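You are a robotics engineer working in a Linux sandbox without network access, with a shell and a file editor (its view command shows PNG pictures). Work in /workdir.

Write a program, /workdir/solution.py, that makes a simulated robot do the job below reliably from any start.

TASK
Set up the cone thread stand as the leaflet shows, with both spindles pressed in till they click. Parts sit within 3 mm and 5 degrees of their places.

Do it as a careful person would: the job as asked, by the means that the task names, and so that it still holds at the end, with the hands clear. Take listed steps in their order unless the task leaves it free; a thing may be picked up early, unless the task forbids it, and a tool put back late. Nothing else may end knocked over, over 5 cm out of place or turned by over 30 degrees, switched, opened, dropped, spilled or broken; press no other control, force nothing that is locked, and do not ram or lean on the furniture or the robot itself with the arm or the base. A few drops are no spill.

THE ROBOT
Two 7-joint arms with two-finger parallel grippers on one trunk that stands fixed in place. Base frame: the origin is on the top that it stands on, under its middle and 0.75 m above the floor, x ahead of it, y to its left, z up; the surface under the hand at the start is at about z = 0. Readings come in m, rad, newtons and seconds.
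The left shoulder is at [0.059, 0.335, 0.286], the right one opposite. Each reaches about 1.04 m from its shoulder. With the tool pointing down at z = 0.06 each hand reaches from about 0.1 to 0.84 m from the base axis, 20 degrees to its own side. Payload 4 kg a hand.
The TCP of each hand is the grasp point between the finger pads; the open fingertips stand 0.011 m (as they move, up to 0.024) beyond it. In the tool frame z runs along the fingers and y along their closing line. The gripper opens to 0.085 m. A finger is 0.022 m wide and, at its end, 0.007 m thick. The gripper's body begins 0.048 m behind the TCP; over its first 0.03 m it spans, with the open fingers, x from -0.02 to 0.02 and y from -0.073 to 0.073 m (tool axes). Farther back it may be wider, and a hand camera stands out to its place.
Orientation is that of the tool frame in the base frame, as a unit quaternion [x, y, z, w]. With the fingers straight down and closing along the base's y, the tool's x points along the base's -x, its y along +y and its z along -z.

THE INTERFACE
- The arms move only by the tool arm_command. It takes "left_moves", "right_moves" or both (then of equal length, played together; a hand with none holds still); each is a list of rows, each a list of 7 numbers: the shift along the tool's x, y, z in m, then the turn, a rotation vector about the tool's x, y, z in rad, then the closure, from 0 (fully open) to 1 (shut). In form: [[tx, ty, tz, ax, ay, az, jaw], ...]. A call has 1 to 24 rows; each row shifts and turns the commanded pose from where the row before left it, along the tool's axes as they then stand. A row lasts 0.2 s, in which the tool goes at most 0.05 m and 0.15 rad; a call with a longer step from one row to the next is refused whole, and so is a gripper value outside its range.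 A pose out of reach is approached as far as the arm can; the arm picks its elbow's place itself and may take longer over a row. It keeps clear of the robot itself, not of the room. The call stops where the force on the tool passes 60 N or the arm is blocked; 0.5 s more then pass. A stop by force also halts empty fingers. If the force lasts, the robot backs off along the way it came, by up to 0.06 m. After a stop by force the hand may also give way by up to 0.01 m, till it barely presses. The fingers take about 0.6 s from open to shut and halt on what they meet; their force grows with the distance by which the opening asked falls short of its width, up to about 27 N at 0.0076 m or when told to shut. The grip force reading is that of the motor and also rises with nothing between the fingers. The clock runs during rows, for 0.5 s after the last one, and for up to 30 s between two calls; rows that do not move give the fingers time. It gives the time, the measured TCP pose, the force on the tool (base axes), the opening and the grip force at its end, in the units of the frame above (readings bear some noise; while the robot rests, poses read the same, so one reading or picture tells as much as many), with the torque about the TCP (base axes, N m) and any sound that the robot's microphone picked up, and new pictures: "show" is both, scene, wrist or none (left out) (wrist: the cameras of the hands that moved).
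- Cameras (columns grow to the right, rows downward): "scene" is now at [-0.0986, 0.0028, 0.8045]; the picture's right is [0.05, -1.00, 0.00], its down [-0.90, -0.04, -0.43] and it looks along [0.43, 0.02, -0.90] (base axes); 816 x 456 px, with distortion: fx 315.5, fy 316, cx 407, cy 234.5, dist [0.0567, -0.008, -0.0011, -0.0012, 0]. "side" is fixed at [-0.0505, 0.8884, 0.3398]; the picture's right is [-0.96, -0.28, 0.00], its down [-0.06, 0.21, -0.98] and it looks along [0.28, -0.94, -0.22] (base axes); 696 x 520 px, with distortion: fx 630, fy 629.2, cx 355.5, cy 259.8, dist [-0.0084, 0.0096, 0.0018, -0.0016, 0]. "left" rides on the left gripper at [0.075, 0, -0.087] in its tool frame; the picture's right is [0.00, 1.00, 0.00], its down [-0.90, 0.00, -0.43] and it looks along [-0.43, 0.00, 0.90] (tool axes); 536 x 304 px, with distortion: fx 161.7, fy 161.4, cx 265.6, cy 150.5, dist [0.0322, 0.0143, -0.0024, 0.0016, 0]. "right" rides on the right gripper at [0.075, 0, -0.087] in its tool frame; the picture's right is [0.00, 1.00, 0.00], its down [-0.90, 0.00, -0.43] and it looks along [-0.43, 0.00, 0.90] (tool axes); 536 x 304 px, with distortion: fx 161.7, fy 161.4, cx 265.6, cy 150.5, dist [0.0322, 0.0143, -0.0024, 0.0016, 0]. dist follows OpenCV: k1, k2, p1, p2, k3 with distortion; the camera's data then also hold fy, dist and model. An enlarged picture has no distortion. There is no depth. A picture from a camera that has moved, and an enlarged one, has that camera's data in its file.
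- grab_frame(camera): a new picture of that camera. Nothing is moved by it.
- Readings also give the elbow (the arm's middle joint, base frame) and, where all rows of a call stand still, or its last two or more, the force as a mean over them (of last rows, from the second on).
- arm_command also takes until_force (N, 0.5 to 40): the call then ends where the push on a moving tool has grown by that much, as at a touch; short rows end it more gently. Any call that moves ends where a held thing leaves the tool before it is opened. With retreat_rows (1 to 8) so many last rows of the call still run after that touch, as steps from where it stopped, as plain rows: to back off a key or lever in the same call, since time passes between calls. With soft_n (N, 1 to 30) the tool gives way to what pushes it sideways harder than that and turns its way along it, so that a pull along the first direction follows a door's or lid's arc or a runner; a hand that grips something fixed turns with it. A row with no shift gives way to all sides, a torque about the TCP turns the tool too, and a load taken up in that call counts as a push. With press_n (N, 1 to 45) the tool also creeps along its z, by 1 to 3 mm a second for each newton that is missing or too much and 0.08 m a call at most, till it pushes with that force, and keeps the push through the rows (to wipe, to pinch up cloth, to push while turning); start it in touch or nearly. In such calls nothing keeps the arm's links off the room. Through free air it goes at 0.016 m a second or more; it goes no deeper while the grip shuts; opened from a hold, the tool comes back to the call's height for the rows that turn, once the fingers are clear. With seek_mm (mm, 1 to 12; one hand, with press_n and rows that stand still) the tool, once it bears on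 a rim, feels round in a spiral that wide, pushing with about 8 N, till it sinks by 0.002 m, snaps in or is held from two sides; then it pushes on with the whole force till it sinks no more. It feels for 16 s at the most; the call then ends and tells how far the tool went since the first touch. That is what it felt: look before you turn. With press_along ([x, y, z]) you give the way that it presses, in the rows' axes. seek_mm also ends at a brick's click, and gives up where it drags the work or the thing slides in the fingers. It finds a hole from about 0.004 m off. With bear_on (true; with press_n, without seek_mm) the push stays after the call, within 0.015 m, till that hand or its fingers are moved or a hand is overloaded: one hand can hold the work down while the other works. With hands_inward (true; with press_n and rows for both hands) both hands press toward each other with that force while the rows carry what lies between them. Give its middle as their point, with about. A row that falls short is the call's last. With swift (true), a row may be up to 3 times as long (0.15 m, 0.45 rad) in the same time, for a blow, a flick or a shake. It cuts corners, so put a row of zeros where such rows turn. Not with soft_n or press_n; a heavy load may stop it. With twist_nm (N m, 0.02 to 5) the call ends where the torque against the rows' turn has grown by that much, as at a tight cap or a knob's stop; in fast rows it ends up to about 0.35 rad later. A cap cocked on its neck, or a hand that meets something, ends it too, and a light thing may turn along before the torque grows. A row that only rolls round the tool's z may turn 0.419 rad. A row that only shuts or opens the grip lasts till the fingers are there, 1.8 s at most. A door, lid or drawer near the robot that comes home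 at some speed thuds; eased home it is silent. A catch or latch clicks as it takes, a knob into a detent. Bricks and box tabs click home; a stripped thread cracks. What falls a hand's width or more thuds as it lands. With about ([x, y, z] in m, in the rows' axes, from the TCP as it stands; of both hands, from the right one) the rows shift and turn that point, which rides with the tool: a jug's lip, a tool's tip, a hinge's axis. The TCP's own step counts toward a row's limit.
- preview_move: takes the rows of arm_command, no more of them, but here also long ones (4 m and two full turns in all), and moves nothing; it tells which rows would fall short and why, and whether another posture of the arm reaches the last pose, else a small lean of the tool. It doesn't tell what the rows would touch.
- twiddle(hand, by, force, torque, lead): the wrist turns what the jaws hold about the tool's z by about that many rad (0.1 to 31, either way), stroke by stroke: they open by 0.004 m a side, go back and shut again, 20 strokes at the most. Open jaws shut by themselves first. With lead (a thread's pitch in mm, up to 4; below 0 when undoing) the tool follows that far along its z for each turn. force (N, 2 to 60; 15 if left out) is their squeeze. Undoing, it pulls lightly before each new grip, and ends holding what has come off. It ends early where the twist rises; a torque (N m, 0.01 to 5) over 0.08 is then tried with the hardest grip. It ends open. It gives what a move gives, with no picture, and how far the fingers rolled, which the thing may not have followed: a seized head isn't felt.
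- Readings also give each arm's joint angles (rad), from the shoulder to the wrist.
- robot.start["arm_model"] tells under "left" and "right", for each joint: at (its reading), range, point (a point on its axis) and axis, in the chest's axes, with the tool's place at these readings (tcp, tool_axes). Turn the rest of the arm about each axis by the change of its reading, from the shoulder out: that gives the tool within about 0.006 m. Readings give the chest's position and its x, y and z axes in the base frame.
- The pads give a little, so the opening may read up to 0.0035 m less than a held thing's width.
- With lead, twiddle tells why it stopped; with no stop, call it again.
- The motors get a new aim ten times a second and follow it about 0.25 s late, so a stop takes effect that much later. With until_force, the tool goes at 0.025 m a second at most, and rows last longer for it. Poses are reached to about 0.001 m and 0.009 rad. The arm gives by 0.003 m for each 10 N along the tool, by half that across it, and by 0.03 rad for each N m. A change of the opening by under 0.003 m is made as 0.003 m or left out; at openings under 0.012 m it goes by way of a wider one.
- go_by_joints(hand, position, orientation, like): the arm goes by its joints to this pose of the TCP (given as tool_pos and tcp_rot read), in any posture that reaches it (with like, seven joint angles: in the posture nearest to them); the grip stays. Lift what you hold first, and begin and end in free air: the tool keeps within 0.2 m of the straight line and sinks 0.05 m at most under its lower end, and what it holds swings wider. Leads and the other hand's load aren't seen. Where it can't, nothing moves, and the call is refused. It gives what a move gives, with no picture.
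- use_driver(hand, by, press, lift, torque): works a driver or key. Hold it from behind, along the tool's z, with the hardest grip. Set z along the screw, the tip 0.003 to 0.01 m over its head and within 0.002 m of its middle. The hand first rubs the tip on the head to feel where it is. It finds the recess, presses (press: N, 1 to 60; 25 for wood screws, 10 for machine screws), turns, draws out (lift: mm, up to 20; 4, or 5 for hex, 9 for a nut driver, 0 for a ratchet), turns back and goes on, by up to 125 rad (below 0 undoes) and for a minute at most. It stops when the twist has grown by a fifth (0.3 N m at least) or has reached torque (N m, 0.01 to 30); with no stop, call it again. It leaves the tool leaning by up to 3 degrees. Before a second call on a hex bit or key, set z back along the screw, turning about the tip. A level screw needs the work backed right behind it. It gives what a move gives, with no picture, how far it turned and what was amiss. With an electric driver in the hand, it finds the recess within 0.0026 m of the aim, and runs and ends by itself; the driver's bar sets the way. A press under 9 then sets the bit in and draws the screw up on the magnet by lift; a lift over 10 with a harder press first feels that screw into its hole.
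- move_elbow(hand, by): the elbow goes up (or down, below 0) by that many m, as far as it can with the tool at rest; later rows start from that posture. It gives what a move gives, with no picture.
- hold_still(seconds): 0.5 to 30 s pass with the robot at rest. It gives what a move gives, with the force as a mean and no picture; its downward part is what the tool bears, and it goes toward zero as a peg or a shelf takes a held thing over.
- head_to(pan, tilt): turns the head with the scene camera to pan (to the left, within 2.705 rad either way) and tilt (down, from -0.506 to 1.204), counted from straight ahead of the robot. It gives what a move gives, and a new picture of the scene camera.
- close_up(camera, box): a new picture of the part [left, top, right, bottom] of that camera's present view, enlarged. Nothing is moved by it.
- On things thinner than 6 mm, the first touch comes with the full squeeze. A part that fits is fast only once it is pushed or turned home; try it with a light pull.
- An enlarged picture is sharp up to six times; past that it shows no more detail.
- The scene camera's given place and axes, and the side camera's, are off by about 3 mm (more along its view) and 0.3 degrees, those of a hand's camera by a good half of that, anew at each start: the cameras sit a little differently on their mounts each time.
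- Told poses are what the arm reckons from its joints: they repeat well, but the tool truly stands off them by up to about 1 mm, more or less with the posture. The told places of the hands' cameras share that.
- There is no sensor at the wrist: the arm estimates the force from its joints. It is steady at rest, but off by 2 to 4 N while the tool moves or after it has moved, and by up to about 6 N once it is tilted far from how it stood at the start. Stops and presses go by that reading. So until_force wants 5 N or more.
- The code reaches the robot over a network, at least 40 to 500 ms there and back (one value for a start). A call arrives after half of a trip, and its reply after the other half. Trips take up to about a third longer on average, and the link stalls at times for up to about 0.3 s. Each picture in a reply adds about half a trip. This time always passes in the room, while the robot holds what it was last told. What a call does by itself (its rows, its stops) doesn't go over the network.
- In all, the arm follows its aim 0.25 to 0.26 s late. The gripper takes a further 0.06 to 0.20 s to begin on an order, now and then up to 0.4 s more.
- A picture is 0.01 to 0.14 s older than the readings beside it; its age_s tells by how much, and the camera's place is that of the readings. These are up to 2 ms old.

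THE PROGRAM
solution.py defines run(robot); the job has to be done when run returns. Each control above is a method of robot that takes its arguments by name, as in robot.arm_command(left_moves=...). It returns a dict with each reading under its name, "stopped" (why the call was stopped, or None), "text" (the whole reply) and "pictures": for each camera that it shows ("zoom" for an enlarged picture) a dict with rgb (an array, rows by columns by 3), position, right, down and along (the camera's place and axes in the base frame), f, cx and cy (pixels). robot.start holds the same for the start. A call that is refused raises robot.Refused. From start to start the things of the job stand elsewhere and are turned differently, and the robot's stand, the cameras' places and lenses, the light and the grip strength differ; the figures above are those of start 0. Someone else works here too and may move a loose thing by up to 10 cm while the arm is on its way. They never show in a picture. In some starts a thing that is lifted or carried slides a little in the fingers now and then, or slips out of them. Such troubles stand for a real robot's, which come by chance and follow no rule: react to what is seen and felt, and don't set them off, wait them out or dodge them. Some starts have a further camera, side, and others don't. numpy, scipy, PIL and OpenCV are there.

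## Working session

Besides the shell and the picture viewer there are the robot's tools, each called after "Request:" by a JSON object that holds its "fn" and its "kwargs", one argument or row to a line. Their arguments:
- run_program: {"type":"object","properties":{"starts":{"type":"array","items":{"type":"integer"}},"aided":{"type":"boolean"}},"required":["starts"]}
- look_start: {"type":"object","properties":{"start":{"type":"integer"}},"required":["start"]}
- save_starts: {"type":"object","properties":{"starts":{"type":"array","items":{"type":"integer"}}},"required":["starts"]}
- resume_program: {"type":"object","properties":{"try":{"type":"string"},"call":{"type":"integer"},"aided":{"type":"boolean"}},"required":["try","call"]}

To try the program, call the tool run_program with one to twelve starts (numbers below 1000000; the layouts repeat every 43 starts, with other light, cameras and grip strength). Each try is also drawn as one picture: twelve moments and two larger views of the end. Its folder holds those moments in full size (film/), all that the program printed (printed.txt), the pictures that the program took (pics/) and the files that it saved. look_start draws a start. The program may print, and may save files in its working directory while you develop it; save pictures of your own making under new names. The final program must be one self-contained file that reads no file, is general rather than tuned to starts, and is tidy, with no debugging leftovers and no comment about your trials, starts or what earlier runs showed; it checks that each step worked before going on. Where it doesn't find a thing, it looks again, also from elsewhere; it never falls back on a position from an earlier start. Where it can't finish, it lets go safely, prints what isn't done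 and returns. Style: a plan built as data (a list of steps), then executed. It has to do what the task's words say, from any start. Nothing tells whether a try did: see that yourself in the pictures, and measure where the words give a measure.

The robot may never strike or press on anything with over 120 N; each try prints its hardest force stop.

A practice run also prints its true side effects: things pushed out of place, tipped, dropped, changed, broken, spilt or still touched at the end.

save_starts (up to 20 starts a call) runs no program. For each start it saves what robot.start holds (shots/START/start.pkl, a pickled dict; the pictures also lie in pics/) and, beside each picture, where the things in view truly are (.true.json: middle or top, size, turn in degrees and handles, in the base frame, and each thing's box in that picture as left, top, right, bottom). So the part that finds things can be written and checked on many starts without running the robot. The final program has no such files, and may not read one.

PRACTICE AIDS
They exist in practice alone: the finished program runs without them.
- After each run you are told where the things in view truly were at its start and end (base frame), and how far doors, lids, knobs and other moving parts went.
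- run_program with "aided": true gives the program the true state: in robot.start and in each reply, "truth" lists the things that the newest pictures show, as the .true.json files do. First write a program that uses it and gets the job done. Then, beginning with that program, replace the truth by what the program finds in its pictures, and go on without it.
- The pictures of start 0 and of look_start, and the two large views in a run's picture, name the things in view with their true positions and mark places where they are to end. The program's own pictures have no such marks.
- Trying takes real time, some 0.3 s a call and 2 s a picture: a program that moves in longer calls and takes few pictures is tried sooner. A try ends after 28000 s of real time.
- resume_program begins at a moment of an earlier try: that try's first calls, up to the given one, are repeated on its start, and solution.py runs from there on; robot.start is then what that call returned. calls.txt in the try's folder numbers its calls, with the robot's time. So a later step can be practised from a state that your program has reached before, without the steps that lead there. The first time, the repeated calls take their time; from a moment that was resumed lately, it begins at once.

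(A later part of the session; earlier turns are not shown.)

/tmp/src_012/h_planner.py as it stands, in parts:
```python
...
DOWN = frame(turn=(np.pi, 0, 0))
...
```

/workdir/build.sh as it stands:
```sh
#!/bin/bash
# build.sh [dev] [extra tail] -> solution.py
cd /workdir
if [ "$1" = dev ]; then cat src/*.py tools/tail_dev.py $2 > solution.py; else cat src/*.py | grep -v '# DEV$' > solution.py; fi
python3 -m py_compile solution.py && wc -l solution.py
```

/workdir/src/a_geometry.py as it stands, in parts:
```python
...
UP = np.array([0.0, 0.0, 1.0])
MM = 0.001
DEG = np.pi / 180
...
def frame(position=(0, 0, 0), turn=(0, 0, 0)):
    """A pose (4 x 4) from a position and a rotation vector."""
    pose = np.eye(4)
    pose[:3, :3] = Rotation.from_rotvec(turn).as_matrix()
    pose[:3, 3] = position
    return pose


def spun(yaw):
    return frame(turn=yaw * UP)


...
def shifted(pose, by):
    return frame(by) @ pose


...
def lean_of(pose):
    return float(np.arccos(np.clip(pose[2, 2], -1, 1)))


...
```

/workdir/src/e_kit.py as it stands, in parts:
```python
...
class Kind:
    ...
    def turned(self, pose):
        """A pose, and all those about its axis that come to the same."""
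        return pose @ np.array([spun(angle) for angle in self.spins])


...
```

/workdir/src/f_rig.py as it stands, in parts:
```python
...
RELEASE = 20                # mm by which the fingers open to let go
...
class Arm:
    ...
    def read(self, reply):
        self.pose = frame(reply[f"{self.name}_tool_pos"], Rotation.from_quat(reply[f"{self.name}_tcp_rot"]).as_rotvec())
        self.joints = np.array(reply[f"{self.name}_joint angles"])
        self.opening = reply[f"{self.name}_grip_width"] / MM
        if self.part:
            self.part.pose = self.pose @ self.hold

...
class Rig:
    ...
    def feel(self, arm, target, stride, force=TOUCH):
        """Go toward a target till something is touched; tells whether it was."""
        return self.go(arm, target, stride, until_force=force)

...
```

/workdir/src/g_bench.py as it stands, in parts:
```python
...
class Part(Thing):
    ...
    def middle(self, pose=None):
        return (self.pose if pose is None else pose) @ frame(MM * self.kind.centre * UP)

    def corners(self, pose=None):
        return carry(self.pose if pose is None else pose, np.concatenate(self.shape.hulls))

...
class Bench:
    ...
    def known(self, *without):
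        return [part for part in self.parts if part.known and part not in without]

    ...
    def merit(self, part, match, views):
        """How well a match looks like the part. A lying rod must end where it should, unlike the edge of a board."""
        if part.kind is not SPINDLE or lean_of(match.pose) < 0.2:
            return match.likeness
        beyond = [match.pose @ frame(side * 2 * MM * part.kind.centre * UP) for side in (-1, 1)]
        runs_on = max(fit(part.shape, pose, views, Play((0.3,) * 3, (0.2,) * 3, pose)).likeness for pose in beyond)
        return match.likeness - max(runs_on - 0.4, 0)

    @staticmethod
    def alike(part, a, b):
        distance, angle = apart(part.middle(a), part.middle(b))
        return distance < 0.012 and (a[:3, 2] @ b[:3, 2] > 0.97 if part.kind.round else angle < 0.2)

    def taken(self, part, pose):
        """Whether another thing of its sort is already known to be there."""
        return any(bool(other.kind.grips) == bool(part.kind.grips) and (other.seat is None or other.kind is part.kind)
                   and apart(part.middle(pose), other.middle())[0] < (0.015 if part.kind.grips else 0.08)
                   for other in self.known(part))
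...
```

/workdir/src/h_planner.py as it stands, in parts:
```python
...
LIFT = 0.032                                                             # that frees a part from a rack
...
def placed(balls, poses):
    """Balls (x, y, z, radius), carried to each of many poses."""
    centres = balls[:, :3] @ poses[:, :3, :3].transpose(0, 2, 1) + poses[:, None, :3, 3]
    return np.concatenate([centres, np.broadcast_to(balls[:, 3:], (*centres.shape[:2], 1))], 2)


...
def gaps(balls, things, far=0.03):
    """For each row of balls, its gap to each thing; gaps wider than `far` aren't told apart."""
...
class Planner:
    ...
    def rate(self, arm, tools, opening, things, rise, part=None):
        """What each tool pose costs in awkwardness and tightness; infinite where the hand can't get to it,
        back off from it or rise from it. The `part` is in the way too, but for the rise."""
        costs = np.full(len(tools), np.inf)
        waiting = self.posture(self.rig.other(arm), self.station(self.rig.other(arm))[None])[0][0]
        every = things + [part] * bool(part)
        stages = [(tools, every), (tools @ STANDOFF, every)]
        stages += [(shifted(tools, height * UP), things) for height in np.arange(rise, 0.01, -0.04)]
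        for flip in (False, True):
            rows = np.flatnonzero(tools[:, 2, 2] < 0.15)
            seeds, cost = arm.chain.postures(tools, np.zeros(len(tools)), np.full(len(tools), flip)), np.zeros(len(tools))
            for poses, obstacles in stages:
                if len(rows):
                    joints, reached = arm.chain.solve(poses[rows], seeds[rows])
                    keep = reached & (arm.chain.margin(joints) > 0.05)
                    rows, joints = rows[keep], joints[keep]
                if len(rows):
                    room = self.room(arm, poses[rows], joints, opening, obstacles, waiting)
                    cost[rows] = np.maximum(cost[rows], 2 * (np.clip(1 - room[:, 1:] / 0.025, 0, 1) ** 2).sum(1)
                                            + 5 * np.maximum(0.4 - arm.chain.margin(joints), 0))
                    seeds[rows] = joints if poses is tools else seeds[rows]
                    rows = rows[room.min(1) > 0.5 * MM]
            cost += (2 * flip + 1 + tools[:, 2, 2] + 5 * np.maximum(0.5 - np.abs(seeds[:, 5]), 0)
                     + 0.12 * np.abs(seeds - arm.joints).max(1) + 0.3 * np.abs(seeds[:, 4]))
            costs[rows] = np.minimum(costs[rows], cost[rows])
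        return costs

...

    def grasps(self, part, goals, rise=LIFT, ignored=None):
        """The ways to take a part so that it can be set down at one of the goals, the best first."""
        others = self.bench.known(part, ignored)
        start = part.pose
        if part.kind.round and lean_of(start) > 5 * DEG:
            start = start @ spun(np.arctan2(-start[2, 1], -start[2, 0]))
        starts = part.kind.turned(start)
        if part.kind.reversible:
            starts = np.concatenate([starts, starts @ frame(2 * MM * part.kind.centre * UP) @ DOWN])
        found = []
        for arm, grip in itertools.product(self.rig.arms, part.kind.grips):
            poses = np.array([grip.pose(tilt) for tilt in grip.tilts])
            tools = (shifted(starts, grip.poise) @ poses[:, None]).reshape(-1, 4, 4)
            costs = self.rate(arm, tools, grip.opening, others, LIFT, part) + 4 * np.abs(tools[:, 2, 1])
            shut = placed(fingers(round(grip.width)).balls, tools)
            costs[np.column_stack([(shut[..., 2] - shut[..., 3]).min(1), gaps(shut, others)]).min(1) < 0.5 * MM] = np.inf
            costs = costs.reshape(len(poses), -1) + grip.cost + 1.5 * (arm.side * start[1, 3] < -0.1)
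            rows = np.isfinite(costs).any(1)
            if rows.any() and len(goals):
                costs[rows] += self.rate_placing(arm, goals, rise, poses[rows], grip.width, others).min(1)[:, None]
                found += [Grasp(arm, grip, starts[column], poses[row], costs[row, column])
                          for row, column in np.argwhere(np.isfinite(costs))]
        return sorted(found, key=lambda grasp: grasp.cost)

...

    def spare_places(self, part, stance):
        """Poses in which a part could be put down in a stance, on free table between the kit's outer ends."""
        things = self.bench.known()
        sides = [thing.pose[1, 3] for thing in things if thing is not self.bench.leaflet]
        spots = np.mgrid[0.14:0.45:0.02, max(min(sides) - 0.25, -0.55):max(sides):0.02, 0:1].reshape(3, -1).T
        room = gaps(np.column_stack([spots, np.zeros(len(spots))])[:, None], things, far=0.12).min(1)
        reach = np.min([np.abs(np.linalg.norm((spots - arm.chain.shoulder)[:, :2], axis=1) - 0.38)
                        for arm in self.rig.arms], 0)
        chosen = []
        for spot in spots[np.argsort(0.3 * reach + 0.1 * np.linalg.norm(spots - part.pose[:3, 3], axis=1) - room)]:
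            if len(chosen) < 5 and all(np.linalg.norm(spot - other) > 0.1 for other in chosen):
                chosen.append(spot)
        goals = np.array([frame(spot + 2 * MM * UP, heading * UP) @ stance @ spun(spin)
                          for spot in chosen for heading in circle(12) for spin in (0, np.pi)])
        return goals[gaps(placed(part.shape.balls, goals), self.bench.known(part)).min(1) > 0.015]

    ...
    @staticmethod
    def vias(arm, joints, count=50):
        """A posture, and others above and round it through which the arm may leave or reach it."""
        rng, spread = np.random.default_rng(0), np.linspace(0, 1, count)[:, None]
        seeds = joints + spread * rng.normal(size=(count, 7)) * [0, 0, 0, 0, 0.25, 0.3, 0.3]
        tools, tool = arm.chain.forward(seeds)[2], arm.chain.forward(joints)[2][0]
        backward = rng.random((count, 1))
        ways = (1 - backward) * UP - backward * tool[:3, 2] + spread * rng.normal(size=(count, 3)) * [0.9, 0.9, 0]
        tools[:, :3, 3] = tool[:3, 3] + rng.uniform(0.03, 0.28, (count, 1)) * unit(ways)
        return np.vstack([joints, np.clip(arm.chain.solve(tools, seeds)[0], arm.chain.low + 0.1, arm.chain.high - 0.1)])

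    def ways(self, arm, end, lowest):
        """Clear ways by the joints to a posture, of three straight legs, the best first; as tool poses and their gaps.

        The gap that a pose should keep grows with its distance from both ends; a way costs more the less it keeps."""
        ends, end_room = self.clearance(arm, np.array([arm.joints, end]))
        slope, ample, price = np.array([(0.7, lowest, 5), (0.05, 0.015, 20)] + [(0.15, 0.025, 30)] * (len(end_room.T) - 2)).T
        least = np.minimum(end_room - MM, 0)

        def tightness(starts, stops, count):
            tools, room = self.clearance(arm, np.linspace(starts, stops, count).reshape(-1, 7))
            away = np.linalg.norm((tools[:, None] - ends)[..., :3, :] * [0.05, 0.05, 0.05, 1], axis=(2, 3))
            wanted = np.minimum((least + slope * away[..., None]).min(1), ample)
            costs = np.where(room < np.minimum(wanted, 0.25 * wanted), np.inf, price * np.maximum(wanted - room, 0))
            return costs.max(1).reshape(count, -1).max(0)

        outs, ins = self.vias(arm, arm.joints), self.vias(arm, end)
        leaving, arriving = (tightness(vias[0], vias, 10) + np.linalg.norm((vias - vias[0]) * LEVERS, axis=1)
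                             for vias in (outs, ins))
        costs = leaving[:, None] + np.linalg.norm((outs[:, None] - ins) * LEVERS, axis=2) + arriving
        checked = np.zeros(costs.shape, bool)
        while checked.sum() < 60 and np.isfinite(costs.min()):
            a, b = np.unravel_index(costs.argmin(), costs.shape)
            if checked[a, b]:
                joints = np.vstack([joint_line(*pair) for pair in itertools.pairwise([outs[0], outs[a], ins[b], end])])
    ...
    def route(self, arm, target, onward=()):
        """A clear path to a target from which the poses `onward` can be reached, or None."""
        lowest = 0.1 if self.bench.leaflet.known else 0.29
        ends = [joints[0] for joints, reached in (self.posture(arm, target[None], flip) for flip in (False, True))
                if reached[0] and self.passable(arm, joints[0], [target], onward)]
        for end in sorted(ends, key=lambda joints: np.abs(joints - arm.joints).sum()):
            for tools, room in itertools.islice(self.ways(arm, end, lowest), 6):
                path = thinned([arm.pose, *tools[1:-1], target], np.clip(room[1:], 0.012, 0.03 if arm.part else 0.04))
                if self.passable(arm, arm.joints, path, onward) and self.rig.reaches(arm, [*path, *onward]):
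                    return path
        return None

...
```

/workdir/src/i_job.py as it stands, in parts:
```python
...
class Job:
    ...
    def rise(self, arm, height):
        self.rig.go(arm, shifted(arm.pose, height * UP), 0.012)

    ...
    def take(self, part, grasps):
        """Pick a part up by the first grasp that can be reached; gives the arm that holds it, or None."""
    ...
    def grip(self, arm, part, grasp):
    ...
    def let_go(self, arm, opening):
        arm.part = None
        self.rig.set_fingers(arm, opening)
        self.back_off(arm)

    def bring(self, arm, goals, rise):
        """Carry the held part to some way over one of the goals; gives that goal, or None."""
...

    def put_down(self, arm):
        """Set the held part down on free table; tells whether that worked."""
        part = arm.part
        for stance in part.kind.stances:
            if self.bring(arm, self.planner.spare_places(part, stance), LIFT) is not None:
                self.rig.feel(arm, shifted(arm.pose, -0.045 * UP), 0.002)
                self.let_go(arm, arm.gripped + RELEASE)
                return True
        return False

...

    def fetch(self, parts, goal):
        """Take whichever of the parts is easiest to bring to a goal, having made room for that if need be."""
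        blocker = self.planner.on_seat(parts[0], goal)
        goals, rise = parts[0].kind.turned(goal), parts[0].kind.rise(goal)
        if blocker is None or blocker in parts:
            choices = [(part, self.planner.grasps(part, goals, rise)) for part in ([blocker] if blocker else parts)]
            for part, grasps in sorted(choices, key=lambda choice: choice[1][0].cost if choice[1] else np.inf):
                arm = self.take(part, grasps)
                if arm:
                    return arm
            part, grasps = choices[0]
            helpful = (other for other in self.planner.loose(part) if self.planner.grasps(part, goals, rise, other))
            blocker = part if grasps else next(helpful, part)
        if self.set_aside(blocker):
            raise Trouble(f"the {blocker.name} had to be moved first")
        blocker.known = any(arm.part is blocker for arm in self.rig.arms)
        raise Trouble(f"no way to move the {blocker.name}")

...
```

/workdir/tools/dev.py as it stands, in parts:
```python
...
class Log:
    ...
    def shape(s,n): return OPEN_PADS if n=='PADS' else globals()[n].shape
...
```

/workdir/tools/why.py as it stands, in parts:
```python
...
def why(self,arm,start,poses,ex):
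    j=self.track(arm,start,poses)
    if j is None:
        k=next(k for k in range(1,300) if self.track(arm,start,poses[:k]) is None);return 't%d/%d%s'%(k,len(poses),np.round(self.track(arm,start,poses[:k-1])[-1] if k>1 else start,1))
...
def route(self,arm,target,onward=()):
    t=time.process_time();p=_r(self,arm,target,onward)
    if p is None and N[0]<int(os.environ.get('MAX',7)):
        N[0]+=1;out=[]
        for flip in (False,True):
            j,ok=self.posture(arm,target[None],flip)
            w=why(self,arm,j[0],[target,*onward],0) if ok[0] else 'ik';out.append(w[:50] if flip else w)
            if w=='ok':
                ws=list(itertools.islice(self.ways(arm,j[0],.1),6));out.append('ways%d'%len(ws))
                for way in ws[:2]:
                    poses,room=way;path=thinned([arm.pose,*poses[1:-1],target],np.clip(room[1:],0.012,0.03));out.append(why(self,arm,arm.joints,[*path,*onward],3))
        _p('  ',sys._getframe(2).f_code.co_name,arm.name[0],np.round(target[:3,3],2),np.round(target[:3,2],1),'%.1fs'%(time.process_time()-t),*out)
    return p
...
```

```bash
cd /workdir && cat > tools/sub.py <<'E'
def sub(p,*pairs):
    p='/workdir/'+p;s=open(p).read()
    for a,b in pairs:
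        assert s.count(a)==1,(p,a,s.count(a))
        s=s.replace(a,b)
    open(p,'w').write(s)
def between(p,a,b,new):
    p='/workdir/'+p;s=open(p).read();i=s.index(a);j=s.index(b,i) if b else len(s);open(p,'w').write(s[:i]+new+s[j:])
E
python3 - <<'E'
exec(open('/workdir/tools/sub.py').read())
H='src/h_planner.py'
sub(H,
("+ 0.12 * np.abs(seeds - arm.joints).max(1) + 0.3 * np.abs(seeds[:, 4]))","+ 0.12 * np.abs(seeds - arm.joints).max(1) + 0.3 * np.abs(seeds[:, 4])\n                     + 7 * np.maximum(-arm.side * tools[:, 1, 3] - 0.08, 0))"),
)
between(H,"    def grasps(self, part","        found = []\n",'''    def grasps(self, part, goals, rise=LIFT, ignored=None, starts=None):
        """The ways to take a part, where it is or from other starts, that let it be set down at one of the goals;
        the best first."""
        others, there = self.bench.known(part, ignored), part if starts is None else None
        starts = part.guises() if there else starts
''')
sub(H,("others, LIFT, part) + 4","others, LIFT, there) + 4"),
(" + grip.cost + 1.5 * (arm.side * start[1, 3] < -0.1)"," + grip.cost"))
between(H,"    def spare_places(self","    @staticmethod\n    def track",'''    def spare_places(self, part, stance, goal=None):
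        """Poses in which a part could be put down in a stance, on free table between the kit's outer ends;
        if there are any, those from which it is easy to take on to its goal."""
        things = self.bench.known()
        sides = [thing.pose[1, 3] for thing in things if thing is not self.bench.leaflet]
        spots = np.mgrid[0.14:0.45:0.02, max(min(sides) - 0.25, -0.55):max(sides):0.02, 0:1].reshape(3, -1).T
        room = gaps(np.column_stack([spots, np.zeros(len(spots))])[:, None], things, far=0.1).min(1)
        reach = np.min([np.abs(np.linalg.norm((spots - arm.chain.shoulder)[:, :2], axis=1) - 0.38)
                        for arm in self.rig.arms], 0)
        chosen = []
        for spot in spots[np.argsort(0.3 * reach + 0.1 * np.abs(spots[:, 1]) - room)]:
            if len(chosen) < 7 and all(np.linalg.norm(spot - other) > 0.08 for other in chosen):
                chosen.append(spot)
        places = np.array([frame(spot + 2 * MM * UP, heading * UP) @ stance @ spun(spin)
                           for spot in chosen for heading in circle(12) for spin in (0, np.pi)])
        places = places[gaps(placed(part.shape.balls, places), self.bench.known(part)).min(1) > 0.015]
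        if goal is None or not len(places):
            return places
        onward = self.grasps(part, part.kind.turned(goal), part.kind.rise(goal), starts=places)
        easy = np.array([part.middle(grasp.start) for grasp in onward if grasp.cost < onward[0].cost + 2])
        return np.array([place for place in places if not onward or (np.abs(easy - part.middle(place))[..., 2:] < 1e-6).all((1, 2)).any()])

''')
sub(H,
("    def vias(arm, joints, count=50):","    def vias(arm, joints, span):"),
('''"""A posture, and others above and round it through which the arm may leave or reach it."""
''','''"""A posture, and others within a span above and round it through which the arm may leave or reach it."""
        count = int(650 * span ** 2)
'''),
("rng.uniform(0.03, 0.28, (count, 1))","rng.uniform(0.03, span, (count, 1))"),
("    def ways(self, arm, end, lowest):","    def ways(self, arm, end, lowest, span):"),
("self.vias(arm, arm.joints), self.vias(arm, end)","self.vias(arm, arm.joints, span), self.vias(arm, end, span)"),
("""        for end in sorted(ends, key=lambda joints: np.abs(joints - arm.joints).sum()):
            for tools, room in itertools.islice(self.ways(arm, end, lowest), 6):""",
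"""        ends.sort(key=lambda joints: np.abs(joints - arm.joints).sum())
        for span, end in itertools.product((0.28, 0.5), ends):
            for tools, room in itertools.islice(self.ways(arm, end, lowest, span), 6):"""),
)
sub('src/g_bench.py',("    def corners(self, pose=None):",'''    def guises(self):
        """The part's pose, and all those that come to the same."""
        pose = self.pose
        if self.kind.round and lean_of(pose) > 5 * DEG:
            pose = pose @ spun(np.arctan2(-pose[2, 1], -pose[2, 0]))
        poses = self.kind.turned(pose)
        reversal = frame(2 * MM * self.kind.centre * UP) @ DOWN
        return np.concatenate([poses, poses @ reversal]) if self.kind.reversible else poses

    def corners(self, pose=None):'''))
between('src/i_job.py',"    def put_down(self, arm):","    def fetch(self",'''    def put_down(self, arm, choices=()):
        """Set the held part down at one of some choices of places, else on any free table; tells whether it did."""
        part = arm.part
        for places in itertools.chain(choices, (self.planner.spare_places(part, stance) for stance in part.kind.stances)):
            if self.bring(arm, places, LIFT) is not None:
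                self.rig.feel(arm, shifted(arm.pose, -0.045 * UP), 0.002)
                self.let_go(arm, arm.gripped + RELEASE)
                return True
        return False

    def set_aside(self, part, goal):
        """Move a part to where it is out of the way and, if it has a goal, easy to take there."""
        for aim, stance in itertools.product([None] if goal is None else [goal, None], part.kind.stances):
            places = self.planner.spare_places(part, stance, aim)
            arm = self.take(part, self.planner.grasps(part, places))
            if arm:
                return self.put_down(arm, [places])
        return False

''')
sub('src/i_job.py',("if self.set_aside(blocker):","if self.set_aside(blocker, goal if blocker in parts else None):"))
sub('tools/why.py',("self.ways(arm,j[0],.1)","self.ways(arm,j[0],.1,.28)"),("ignored=None):\n    g=_g(self,part,goals,rise,ignored)","ignored=None,starts=None):\n    g=_g(self,part,goals,rise,ignored,starts)"))
E
./build.sh dev && OMP_NUM_THREADS=1 python3 tools/kin.py plain 42 35 8 27 32 7 -v | cut -c1-520 | sed -E 's/\[[lr] (spindle|holder|mast) tilt [0-9]+ cost [0-9.]+\](\*2)?;? ?//g'
```

```text
1832 solution.py
42/0 plain cpu 18 rows 753 gap 7.0 base@attempt.insert.lower.go | [l red cone tilt 110 cost 4.3]; the red cone had to be moved first; [r red cone tilt 55 cost 2.5]; [r blue cone tilt 29 cost 1.3]; 
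35/0 plain cpu 18 rows 673 gap 7.0 base@attempt.insert.lower.go | [l red cone tilt 95 cost 4.3]; the red cone had to be moved first; [r red cone tilt 65 cost 3.2]; [r blue cone tilt 29 cost 1.2]; 
8/0 plain cpu 17 rows 671 gap 7.0 base@attempt.insert.lower.go | [l red cone tilt 110 cost 4.3]; the red cone had to be moved first; [r red cone tilt 55 cost 3.7]; [r blue cone tilt 29 cost 1.1]; 
27/0 plain cpu 17 rows 746 gap 7.0 base@attempt.insert.lower.go | [r red cone tilt 45 cost 3.0]; [r blue cone tilt 125 cost 4.4]; the blue cone had to be moved first; [l blue cone tilt 65 cost 4.6]; 
32/0 plain cpu 22 rows 873 gap 7.0 base@attempt.insert.lower.go | [r red cone tilt 125 cost 4.0]; the red cone had to be moved first; [r red cone tilt 55 cost 2.9]; [l blue cone tilt 95 cost 3.7]; the blue cone had to be moved first; [r blue cone tilt 65 cost 2.7]; 
7/0 plain cpu 11 rows 651 gap 7.0 base@attempt.insert.lower.go | [r red cone tilt 45 cost 2.5]; [l blue cone tilt 65 cost 7.1]; 
ok 6 of 6
```

```bash
cd /workdir && python3 - <<'E'
exec(open('/workdir/tools/sub.py').read())
between('src/h_planner.py',"        easy = np.array([part.middle(grasp.start)","    @staticmethod\n    def track",'''        easy = np.array([grasp.start for grasp in onward if grasp.cost < onward[0].cost + 2] or places)
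        return places[(np.abs(places[:, None] - easy)[..., 2:] < MM).all((2, 3)).any(1)]

''')
E
./build.sh dev && (OMP_NUM_THREADS=1 nohup nice python3 tools/kin.py plain > /tmp/kin_plain.txt 2>&1 &)
```

```text
1832 solution.py
```

Request:
{"fn": "run_program", "kwargs": {
  "starts": [8,17,24,27,35,42,5,0],
  "aided": true
}}

```text
start 8: the program ran to its end; ended at 392 s after 338 calls; force stops 0; side effects: none; picture: runs/015_start8/film.png
truly, at the start (base frame, m): thread stand base middle [0.282, -0.025, 0.017], turned 91.0 degrees; cone holder middle [0.195, 0.184, 0.019], turned 82.0 degrees; thread cone middle [0.136, -0.256, 0.023], turned 82.0 degrees; cone holder middle [0.38, 0.194, 0.027], turned 81.0 degrees; thread cone middle [0.288, -0.178, 0.051], turned 21.0 degrees; guide mast middle [0.365, -0.245, 0.121], turned -90.0 degrees; spindle middle [0.363, 0.287, 0.051], turned -84.0 degrees; spindle middle [0.369, 0.237, 0.051], turned -84.0 degrees; thread stand leaflet middle [0.556, -0.086, 0.133], turned -83.0 degrees; thread cone board middle [0.305, -0.245, 0.017], turned -90.0 degrees; spindle board middle [0.314, 0.231, 0.012], turned -84.0 degrees; doll quilt middle [0.434, 0.464, 0.021], its own corners [[0.407, 0.5, 0.001], [0.343, 0.368, 0.013], [0.494, 0.375, 0.001], [0.448, 0.553, 0.005]], 28% lying open
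truly, at the end (base frame, m): thread stand base middle [0.282, -0.025, 0.017], turned 91.0 degrees; cone holder middle [0.281, 0.033, 0.039], turned 78.0 degrees; thread cone middle [0.282, -0.082, 0.067], turned -152.0 degrees; cone holder middle [0.282, -0.083, 0.039], turned 142.0 degrees; thread cone middle [0.281, 0.034, 0.067], turned -23.0 degrees; guide mast middle [0.281, -0.024, 0.12], turned -89.0 degrees; spindle middle [0.281, 0.033, 0.05], turned -180.0 degrees; spindle middle [0.283, -0.083, 0.05], turned -44.0 degrees; doll quilt middle [0.434, 0.464, 0.021], its own corners [[0.407, 0.5, 0.001], [0.343, 0.368, 0.013], [0.494, 0.375, 0.001], [0.448, 0.553, 0.005]], 28% lying open; thread cone board middle [0.305, -0.245, 0.017], turned -90.0 degrees; spindle board middle [0.314, 0.231, 0.012], turned -84.0 degrees
done: press the left spindle into the base
done: press the right spindle into the base
done: slide a holder onto the left spindle
done: slide a holder onto the right spindle
set the red cone on the left holder: the hand met something on its way to the red cone
set the red cone on the left holder: the red cone had to be moved first
done: set the red cone on the left holder
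done: set the blue cone on the right holder
done: stand the mast in its socket, eyes over the cones

start 17: the program ran to its end; ended at 445 s after 320 calls; force stops 0; side effects: none; picture: runs/015_start17/film.png
truly, at the start (base frame, m): thread stand base middle [0.243, -0.125, 0.017], turned 24.0 degrees; cone holder middle [0.242, 0.127, 0.027], turned 26.0 degrees; thread cone middle [0.194, -0.442, 0.051], turned -110.0 degrees; cone holder middle [0.201, 0.025, 0.027], turned -81.0 degrees; thread cone middle [0.131, -0.25, 0.023], turned 42.0 degrees; guide mast middle [0.324, -0.389, 0.121], turned -92.0 degrees; spindle middle [0.311, 0.128, 0.051], turned -91.0 degrees; spindle middle [0.31, 0.078, 0.051], turned -91.0 degrees; thread stand leaflet middle [0.504, -0.201, 0.133], turned -84.0 degrees; spindle board middle [0.255, 0.079, 0.012], turned -91.0 degrees; thread cone board middle [0.264, -0.387, 0.017], turned -92.0 degrees
truly, at the end (base frame, m): thread stand base middle [0.243, -0.125, 0.017], turned 24.0 degrees; cone holder middle [0.19, -0.149, 0.039], turned 51.0 degrees; thread cone middle [0.191, -0.148, 0.067], turned -71.0 degrees; cone holder middle [0.297, -0.101, 0.039], turned -71.0 degrees; thread cone middle [0.297, -0.102, 0.067], turned 165.0 degrees; guide mast middle [0.243, -0.125, 0.12], turned 25.0 degrees; spindle middle [0.296, -0.101, 0.05], turned -126.0 degrees; spindle middle [0.191, -0.149, 0.05], turned -81.0 degrees; doll quilt middle [0.384, 0.314, 0.021], its own corners [[0.357, 0.35, 0.001], [0.293, 0.218, 0.013], [0.444, 0.226, 0.001], [0.398, 0.403, 0.005]], 28% lying open; thread cone board middle [0.265, -0.387, 0.017], turned -92.0 degrees; thread stand leaflet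 middle [0.504, -0.201, 0.133], turned -84.0 degrees
done: press the left spindle into the base
done: press the right spindle into the base
done: slide a holder onto the left spindle
done: slide a holder onto the right spindle
done: set the red cone on the left holder
done: set the blue cone on the right holder
done: stand the mast in its socket, eyes over the cones

start 24: the program ran to its end; ended at 377 s after 319 calls; force stops 0; side effects: none; picture: runs/015_start24/film.png
truly, at the start (base frame, m): thread stand base middle [0.263, -0.159, 0.017], turned -179.0 degrees; cone holder middle [0.21, 0.075, 0.027], turned -40.0 degrees; thread cone middle [0.26, -0.391, 0.051], turned -90.0 degrees; cone holder middle [0.338, 0.086, 0.027], turned 143.0 degrees; thread cone middle [0.242, -0.223, 0.038], turned 55.0 degrees; guide mast middle [0.365, -0.345, 0.121], turned -90.0 degrees; spindle middle [0.344, 0.201, 0.051], turned -87.0 degrees; spindle middle [0.346, 0.151, 0.051], turned -87.0 degrees; thread stand leaflet middle [0.561, -0.094, 0.133], turned -89.0 degrees; thread cone board middle [0.305, -0.345, 0.017], turned -90.0 degrees; spindle board middle [0.291, 0.148, 0.012], turned -87.0 degrees
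truly, at the end (base frame, m): thread stand base middle [0.263, -0.159, 0.017], turned -179.0 degrees; cone holder middle [0.32, -0.158, 0.039], turned -97.0 degrees; thread cone middle [0.32, -0.158, 0.067], turned -46.0 degrees; cone holder middle [0.205, -0.16, 0.039], turned 159.0 degrees; thread cone middle [0.205, -0.159, 0.067], turned -167.0 degrees; guide mast middle [0.263, -0.159, 0.12], turned 1.0 degrees; spindle middle [0.205, -0.16, 0.05], turned -91.0 degrees; spindle middle [0.321, -0.158, 0.05], turned -59.0 degrees; doll quilt middle [0.434, 0.364, 0.021], its own corners [[0.407, 0.4, 0.001], [0.343, 0.268, 0.013], [0.494, 0.275, 0.001], [0.448, 0.453, 0.005]], 28% lying open; thread cone board middle [0.305, -0.345, 0.017], turned -90.0 degrees; spindle board middle [0.291, 0.149, 0.012], turned -87.0 degrees
done: press the left spindle into the base
done: press the right spindle into the base
done: slide a holder onto the left spindle
done: slide a holder onto the right spindle
done: set the red cone on the left holder
done: set the blue cone on the right holder
done: stand the mast in its socket, eyes over the cones

start 27: the program ran to its end; ended at 514 s after 371 calls; force stops 0; side effects: none; picture: runs/015_start27/film.png
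truly, at the start (base frame, m): thread stand base middle [0.311, -0.215, 0.017], turned -2.0 degrees; cone holder middle [0.292, 0.065, 0.027], turned 146.0 degrees; thread cone middle [0.196, -0.589, 0.023], turned -47.0 degrees; cone holder middle [0.271, -0.058, 0.024], turned -152.0 degrees; thread cone middle [0.165, -0.385, 0.023], turned 81.0 degrees; guide mast middle [0.381, -0.456, 0.121], turned -97.0 degrees; spindle middle [0.363, 0.076, 0.051], turned -93.0 degrees; spindle middle [0.36, 0.026, 0.051], turned -93.0 degrees; thread stand leaflet middle [0.578, -0.144, 0.133], turned -94.0 degrees; thread cone board middle [0.321, -0.448, 0.017], turned -97.0 degrees; spindle board middle [0.305, 0.029, 0.012], turned -93.0 degrees; doll quilt middle [0.434, 0.264, 0.021], its own corners [[0.407, 0.3, 0.001], [0.343, 0.168, 0.013], [0.494, 0.176, 0.001], [0.448, 0.353, 0.005]], 28% lying open
truly, at the end (base frame, m): thread stand base middle [0.311, -0.215, 0.017], turned -2.0 degrees; cone holder middle [0.253, -0.213, 0.039], turned 113.0 degrees; thread cone middle [0.253, -0.214, 0.067], turned -35.0 degrees; cone holder middle [0.369, -0.217, 0.039], turned 75.0 degrees; thread cone middle [0.369, -0.216, 0.067], turned -161.0 degrees; guide mast middle [0.311, -0.215, 0.12], turned 178.0 degrees; spindle middle [0.369, -0.217, 0.05], turned -137.0 degrees; spindle middle [0.253, -0.213, 0.05], turned -152.0 degrees; thread cone board middle [0.321, -0.448, 0.017], turned -97.0 degrees; doll quilt middle [0.434, 0.264, 0.021], its own corners [[0.407, 0.3, 0.001], [0.343, 0.168, 0.013], [0.494, 0.176, 0.001], [0.448, 0.353, 0.005]], 28% lying open
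done: press the left spindle into the base
done: press the right spindle into the base
done: slide a holder onto the left spindle
done: slide a holder onto the right spindle
done: set the red cone on the left holder
set the blue cone on the right holder: the blue cone is not where it was
set the blue cone on the right holder: the blue cone had to be moved first
done: set the blue cone on the right holder
done: stand the mast in its socket, eyes over the cones

start 35: the program ran to its end; ended at 368 s after 325 calls; force stops 0; side effects: none; picture: runs/015_start35/film.png
truly, at the start (base frame, m): thread stand base middle [0.33, 0.012, 0.017], turned -126.0 degrees; cone holder middle [0.299, 0.262, 0.027], turned -83.0 degrees; thread cone middle [0.133, -0.265, 0.023], turned 84.0 degrees; cone holder middle [0.337, 0.19, 0.027], turned -47.0 degrees; thread cone middle [0.276, -0.221, 0.051], turned -170.0 degrees; guide mast middle [0.365, -0.245, 0.121], turned -90.0 degrees; spindle middle [0.346, 0.29, 0.051], turned -83.0 degrees; spindle middle [0.352, 0.24, 0.051], turned -83.0 degrees; thread stand leaflet middle [0.571, 0.067, 0.133], turned -84.0 degrees; thread cone board middle [0.305, -0.245, 0.017], turned -90.0 degrees; spindle board middle [0.297, 0.234, 0.012], turned -83.0 degrees
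truly, at the end (base frame, m): thread stand base middle [0.33, 0.012, 0.017], turned -126.0 degrees; cone holder middle [0.296, -0.034, 0.039], turned -74.0 degrees; thread cone middle [0.363, 0.059, 0.067], turned -38.0 degrees; cone holder middle [0.364, 0.06, 0.039], turned -67.0 degrees; thread cone middle [0.296, -0.034, 0.067], turned 124.0 degrees; guide mast middle [0.33, 0.012, 0.12], turned 54.0 degrees; spindle middle [0.296, -0.035, 0.05], turned -81.0 degrees; spindle middle [0.364, 0.059, 0.05], turned -81.0 degrees; doll quilt middle [0.434, 0.464, 0.021], its own corners [[0.407, 0.5, 0.001], [0.343, 0.368, 0.013], [0.494, 0.376, 0.001], [0.448, 0.553, 0.005]], 28% lying open; thread cone board middle [0.305, -0.245, 0.017], turned -90.0 degrees; spindle board middle [0.297, 0.234, 0.012], turned -83.0 degrees
done: press the left spindle into the base
done: press the right spindle into the base
done: slide a holder onto the left spindle
done: slide a holder onto the right spindle
set the red cone on the left holder: the red cone had to be moved first
done: set the red cone on the left holder
done: set the blue cone on the right holder
done: stand the mast in its socket, eyes over the cones

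start 42: the program ran to its end; ended at 397 s after 343 calls; force stops 0; side effects: none; picture: runs/015_start42/film.png
truly, at the start (base frame, m): thread stand base middle [0.275, -0.024, 0.017], turned -34.0 degrees; cone holder middle [0.206, 0.213, 0.024], turned -161.0 degrees; thread cone middle [0.147, -0.289, 0.023], turned 96.0 degrees; cone holder middle [0.226, 0.138, 0.023], turned -73.0 degrees; thread cone middle [0.318, -0.219, 0.051], turned 31.0 degrees; guide mast middle [0.379, -0.255, 0.121], turned -92.0 degrees; spindle middle [0.363, 0.296, 0.051], turned -87.0 degrees; spindle middle [0.366, 0.246, 0.051], turned -87.0 degrees; thread stand leaflet middle [0.575, 0.006, 0.133], turned -91.0 degrees; spindle board middle [0.311, 0.243, 0.012], turned -87.0 degrees; thread cone board middle [0.32, -0.253, 0.017], turned -92.0 degrees; doll quilt middle [0.434, 0.464, 0.021], its own corners [[0.407, 0.5, 0.001], [0.343, 0.368, 0.013], [0.494, 0.375, 0.001], [0.448, 0.553, 0.005]], 28% lying open
truly, at the end (base frame, m): thread stand base middle [0.275, -0.024, 0.017], turned -34.0 degrees; cone holder middle [0.323, -0.056, 0.039], turned -170.0 degrees; thread cone middle [0.227, 0.008, 0.067], turned 29.0 degrees; cone holder middle [0.227, 0.009, 0.039], turned -149.0 degrees; thread cone middle [0.323, -0.057, 0.067], turned -48.0 degrees; guide mast middle [0.275, -0.024, 0.12], turned -34.0 degrees; spindle middle [0.323, -0.056, 0.05], turned -139.0 degrees; spindle middle [0.227, 0.009, 0.05], turned -34.0 degrees; doll quilt middle [0.434, 0.464, 0.021], its own corners [[0.407, 0.5, 0.001], [0.343, 0.368, 0.013], [0.494, 0.375, 0.001], [0.448, 0.553, 0.005]], 28% lying open; thread cone board middle [0.32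, -0.253, 0.017], turned -92.0 degrees; spindle board middle [0.311, 0.243, 0.012], turned -87.0 degrees
done: press the left spindle into the base
done: press the right spindle into the base
done: slide a holder onto the left spindle
done: slide a holder onto the right spindle
set the red cone on the left holder: the red cone had to be moved first
done: set the red cone on the left holder
done: set the blue cone on the right holder
done: stand the mast in its socket, eyes over the cones

start 5: the program ran to its end; ended at 480 s after 429 calls; force stops 0; side effects: none; picture: runs/015_start5/film.png
truly, at the start (base frame, m): thread stand base middle [0.235, 0.025, 0.017], turned 113.0 degrees; cone holder middle [0.396, 0.133, 0.019], turned -93.0 degrees; thread cone middle [0.236, -0.324, 0.051], turned 151.0 degrees; cone holder middle [0.234, 0.207, 0.025], turned 111.0 degrees; thread cone middle [0.16, -0.096, 0.023], turned -162.0 degrees; guide mast middle [0.354, -0.253, 0.121], turned -91.0 degrees; spindle middle [0.378, 0.31, 0.051], turned -82.0 degrees; spindle middle [0.386, 0.26, 0.051], turned -82.0 degrees; thread stand leaflet middle [0.546, -0.105, 0.133], turned -93.0 degrees; spindle board middle [0.331, 0.252, 0.012], turned -82.0 degrees; thread cone board middle [0.294, -0.253, 0.017], turned -91.0 degrees; doll quilt middle [0.434, 0.464, 0.021], its own corners [[0.407, 0.5, 0.001], [0.343, 0.368, 0.013], [0.494, 0.375, 0.001], [0.448, 0.553, 0.005]], 28% lying open
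truly, at the end (base frame, m): thread stand base middle [0.235, 0.025, 0.017], turned 113.0 degrees; cone holder middle [0.396, 0.133, 0.019], turned -93.0 degrees; thread cone middle [0.236, -0.324, 0.051], turned 151.0 degrees; cone holder middle [0.233, 0.207, 0.025], turned 111.0 degrees; thread cone middle [0.16, -0.096, 0.023], turned -162.0 degrees; guide mast middle [0.354, -0.253, 0.121], turned -91.0 degrees; spindle middle [0.258, -0.028, 0.05], turned -81.0 degrees; spindle middle [0.373, 0.178, 0.012], turned -3.0 degrees; doll quilt middle [0.434, 0.464, 0.021], its own corners [[0.407, 0.5, 0.001], [0.343, 0.368, 0.013], [0.494, 0.375, 0.001], [0.448, 0.553, 0.005]], 28% lying open; spindle board middle [0.331, 0.253, 0.012], turned -81.0 degrees; thread cone board middle [0.294, -0.253, 0.017], turned -91.0 degrees; thread stand leaflet middle [0.546, -0.105, 0.133], turned -93.0 degrees
press the left spindle into the base: the spindle slipped out of the fingers
press the left spindle into the base: the spindle slipped out of the fingers
done: press the left spindle into the base
press the right spindle into the base: the fingers closed to 0 mm on the spindle
press the right spindle into the base: the fingers closed to 0 mm on the spindle
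press the right spindle into the base: the fingers closed to 0 mm on the spindle
press the right spindle into the base: the fingers closed to 0 mm on the spindle
press the right spindle into the base: the spindle is not where it was
press the right spindle into the base: the fingers closed to 0 mm on the spindle
press the right spindle into the base: the fingers closed to 0 mm on the spindle
press the right spindle into the base: the hand met something on its way to the spindle
press the right spindle into the base: the fingers closed to 0 mm on the spindle
press the right spindle into the base: the fingers closed to 0 mm on the spindle
not done: press the right spindle into the base
not done: slide a holder onto the left spindle
not done: slide a holder onto the right spindle
not done: set the red cone on the left holder
not done: set the blue cone on the right holder
not done: stand the mast in its socket, eyes over the cones

start 0: the program ran to its end; ended at 331 s after 322 calls; force stops 0; side effects: none; picture: runs/015_start0/film.png
truly, at the start (base frame, m): thread stand base middle [0.286, 0.059, 0.017], turned -107.0 degrees; cone holder middle [0.176, 0.29, 0.027], turned 155.0 degrees; thread cone middle [0.069, -0.235, 0.043], turned 147.0 degrees; cone holder middle [0.288, 0.242, 0.027], turned -79.0 degrees; thread cone middle [0.254, -0.159, 0.051], turned -34.0 degrees; guide mast middle [0.315, -0.195, 0.121], turned -90.0 degrees; spindle middle [0.31, 0.335, 0.051], turned -90.0 degrees; spindle middle [0.31, 0.285, 0.051], turned -90.0 degrees; thread stand leaflet middle [0.533, 0.166, 0.133], turned -89.0 degrees; thread cone board middle [0.255, -0.195, 0.017], turned -90.0 degrees; spindle board middle [0.255,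 0.285, 0.012], turned -90.0 degrees
truly, at the end (base frame, m): thread stand base middle [0.286, 0.059, 0.017], turned -107.0 degrees; cone holder middle [0.27, 0.004, 0.039], turned 70.0 degrees; thread cone middle [0.301, 0.115, 0.067], turned 116.0 degrees; cone holder middle [0.302, 0.115, 0.039], turned -97.0 degrees; thread cone middle [0.27, 0.004, 0.067], turned -111.0 degrees; guide mast middle [0.286, 0.059, 0.12], turned -107.0 degrees; spindle middle [0.303, 0.115, 0.05], turned 179.0 degrees; spindle middle [0.269, 0.003, 0.05], turned -92.0 degrees; doll quilt middle [0.384, 0.514, 0.021], its own corners [[0.357, 0.55, 0.001], [0.293, 0.418, 0.013], [0.444, 0.426, 0.001], [0.398, 0.603, 0.005]], 28% lying open; spindle board middle [0.255, 0.285, 0.012], turned -90.0 degrees; thread stand leaflet middle [0.533, 0.166, 0.133], turned -89.0 degrees; thread cone board middle [0.255, -0.195, 0.017], turned -90.0 degrees
done: press the left spindle into the base
done: press the right spindle into the base
done: slide a holder onto the left spindle
slide a holder onto the right spindle: the holder slipped out of the fingers
done: slide a holder onto the right spindle
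done: set the red cone on the left holder
done: set the blue cone on the right holder
done: stand the mast in its socket, eyes over the cones
```

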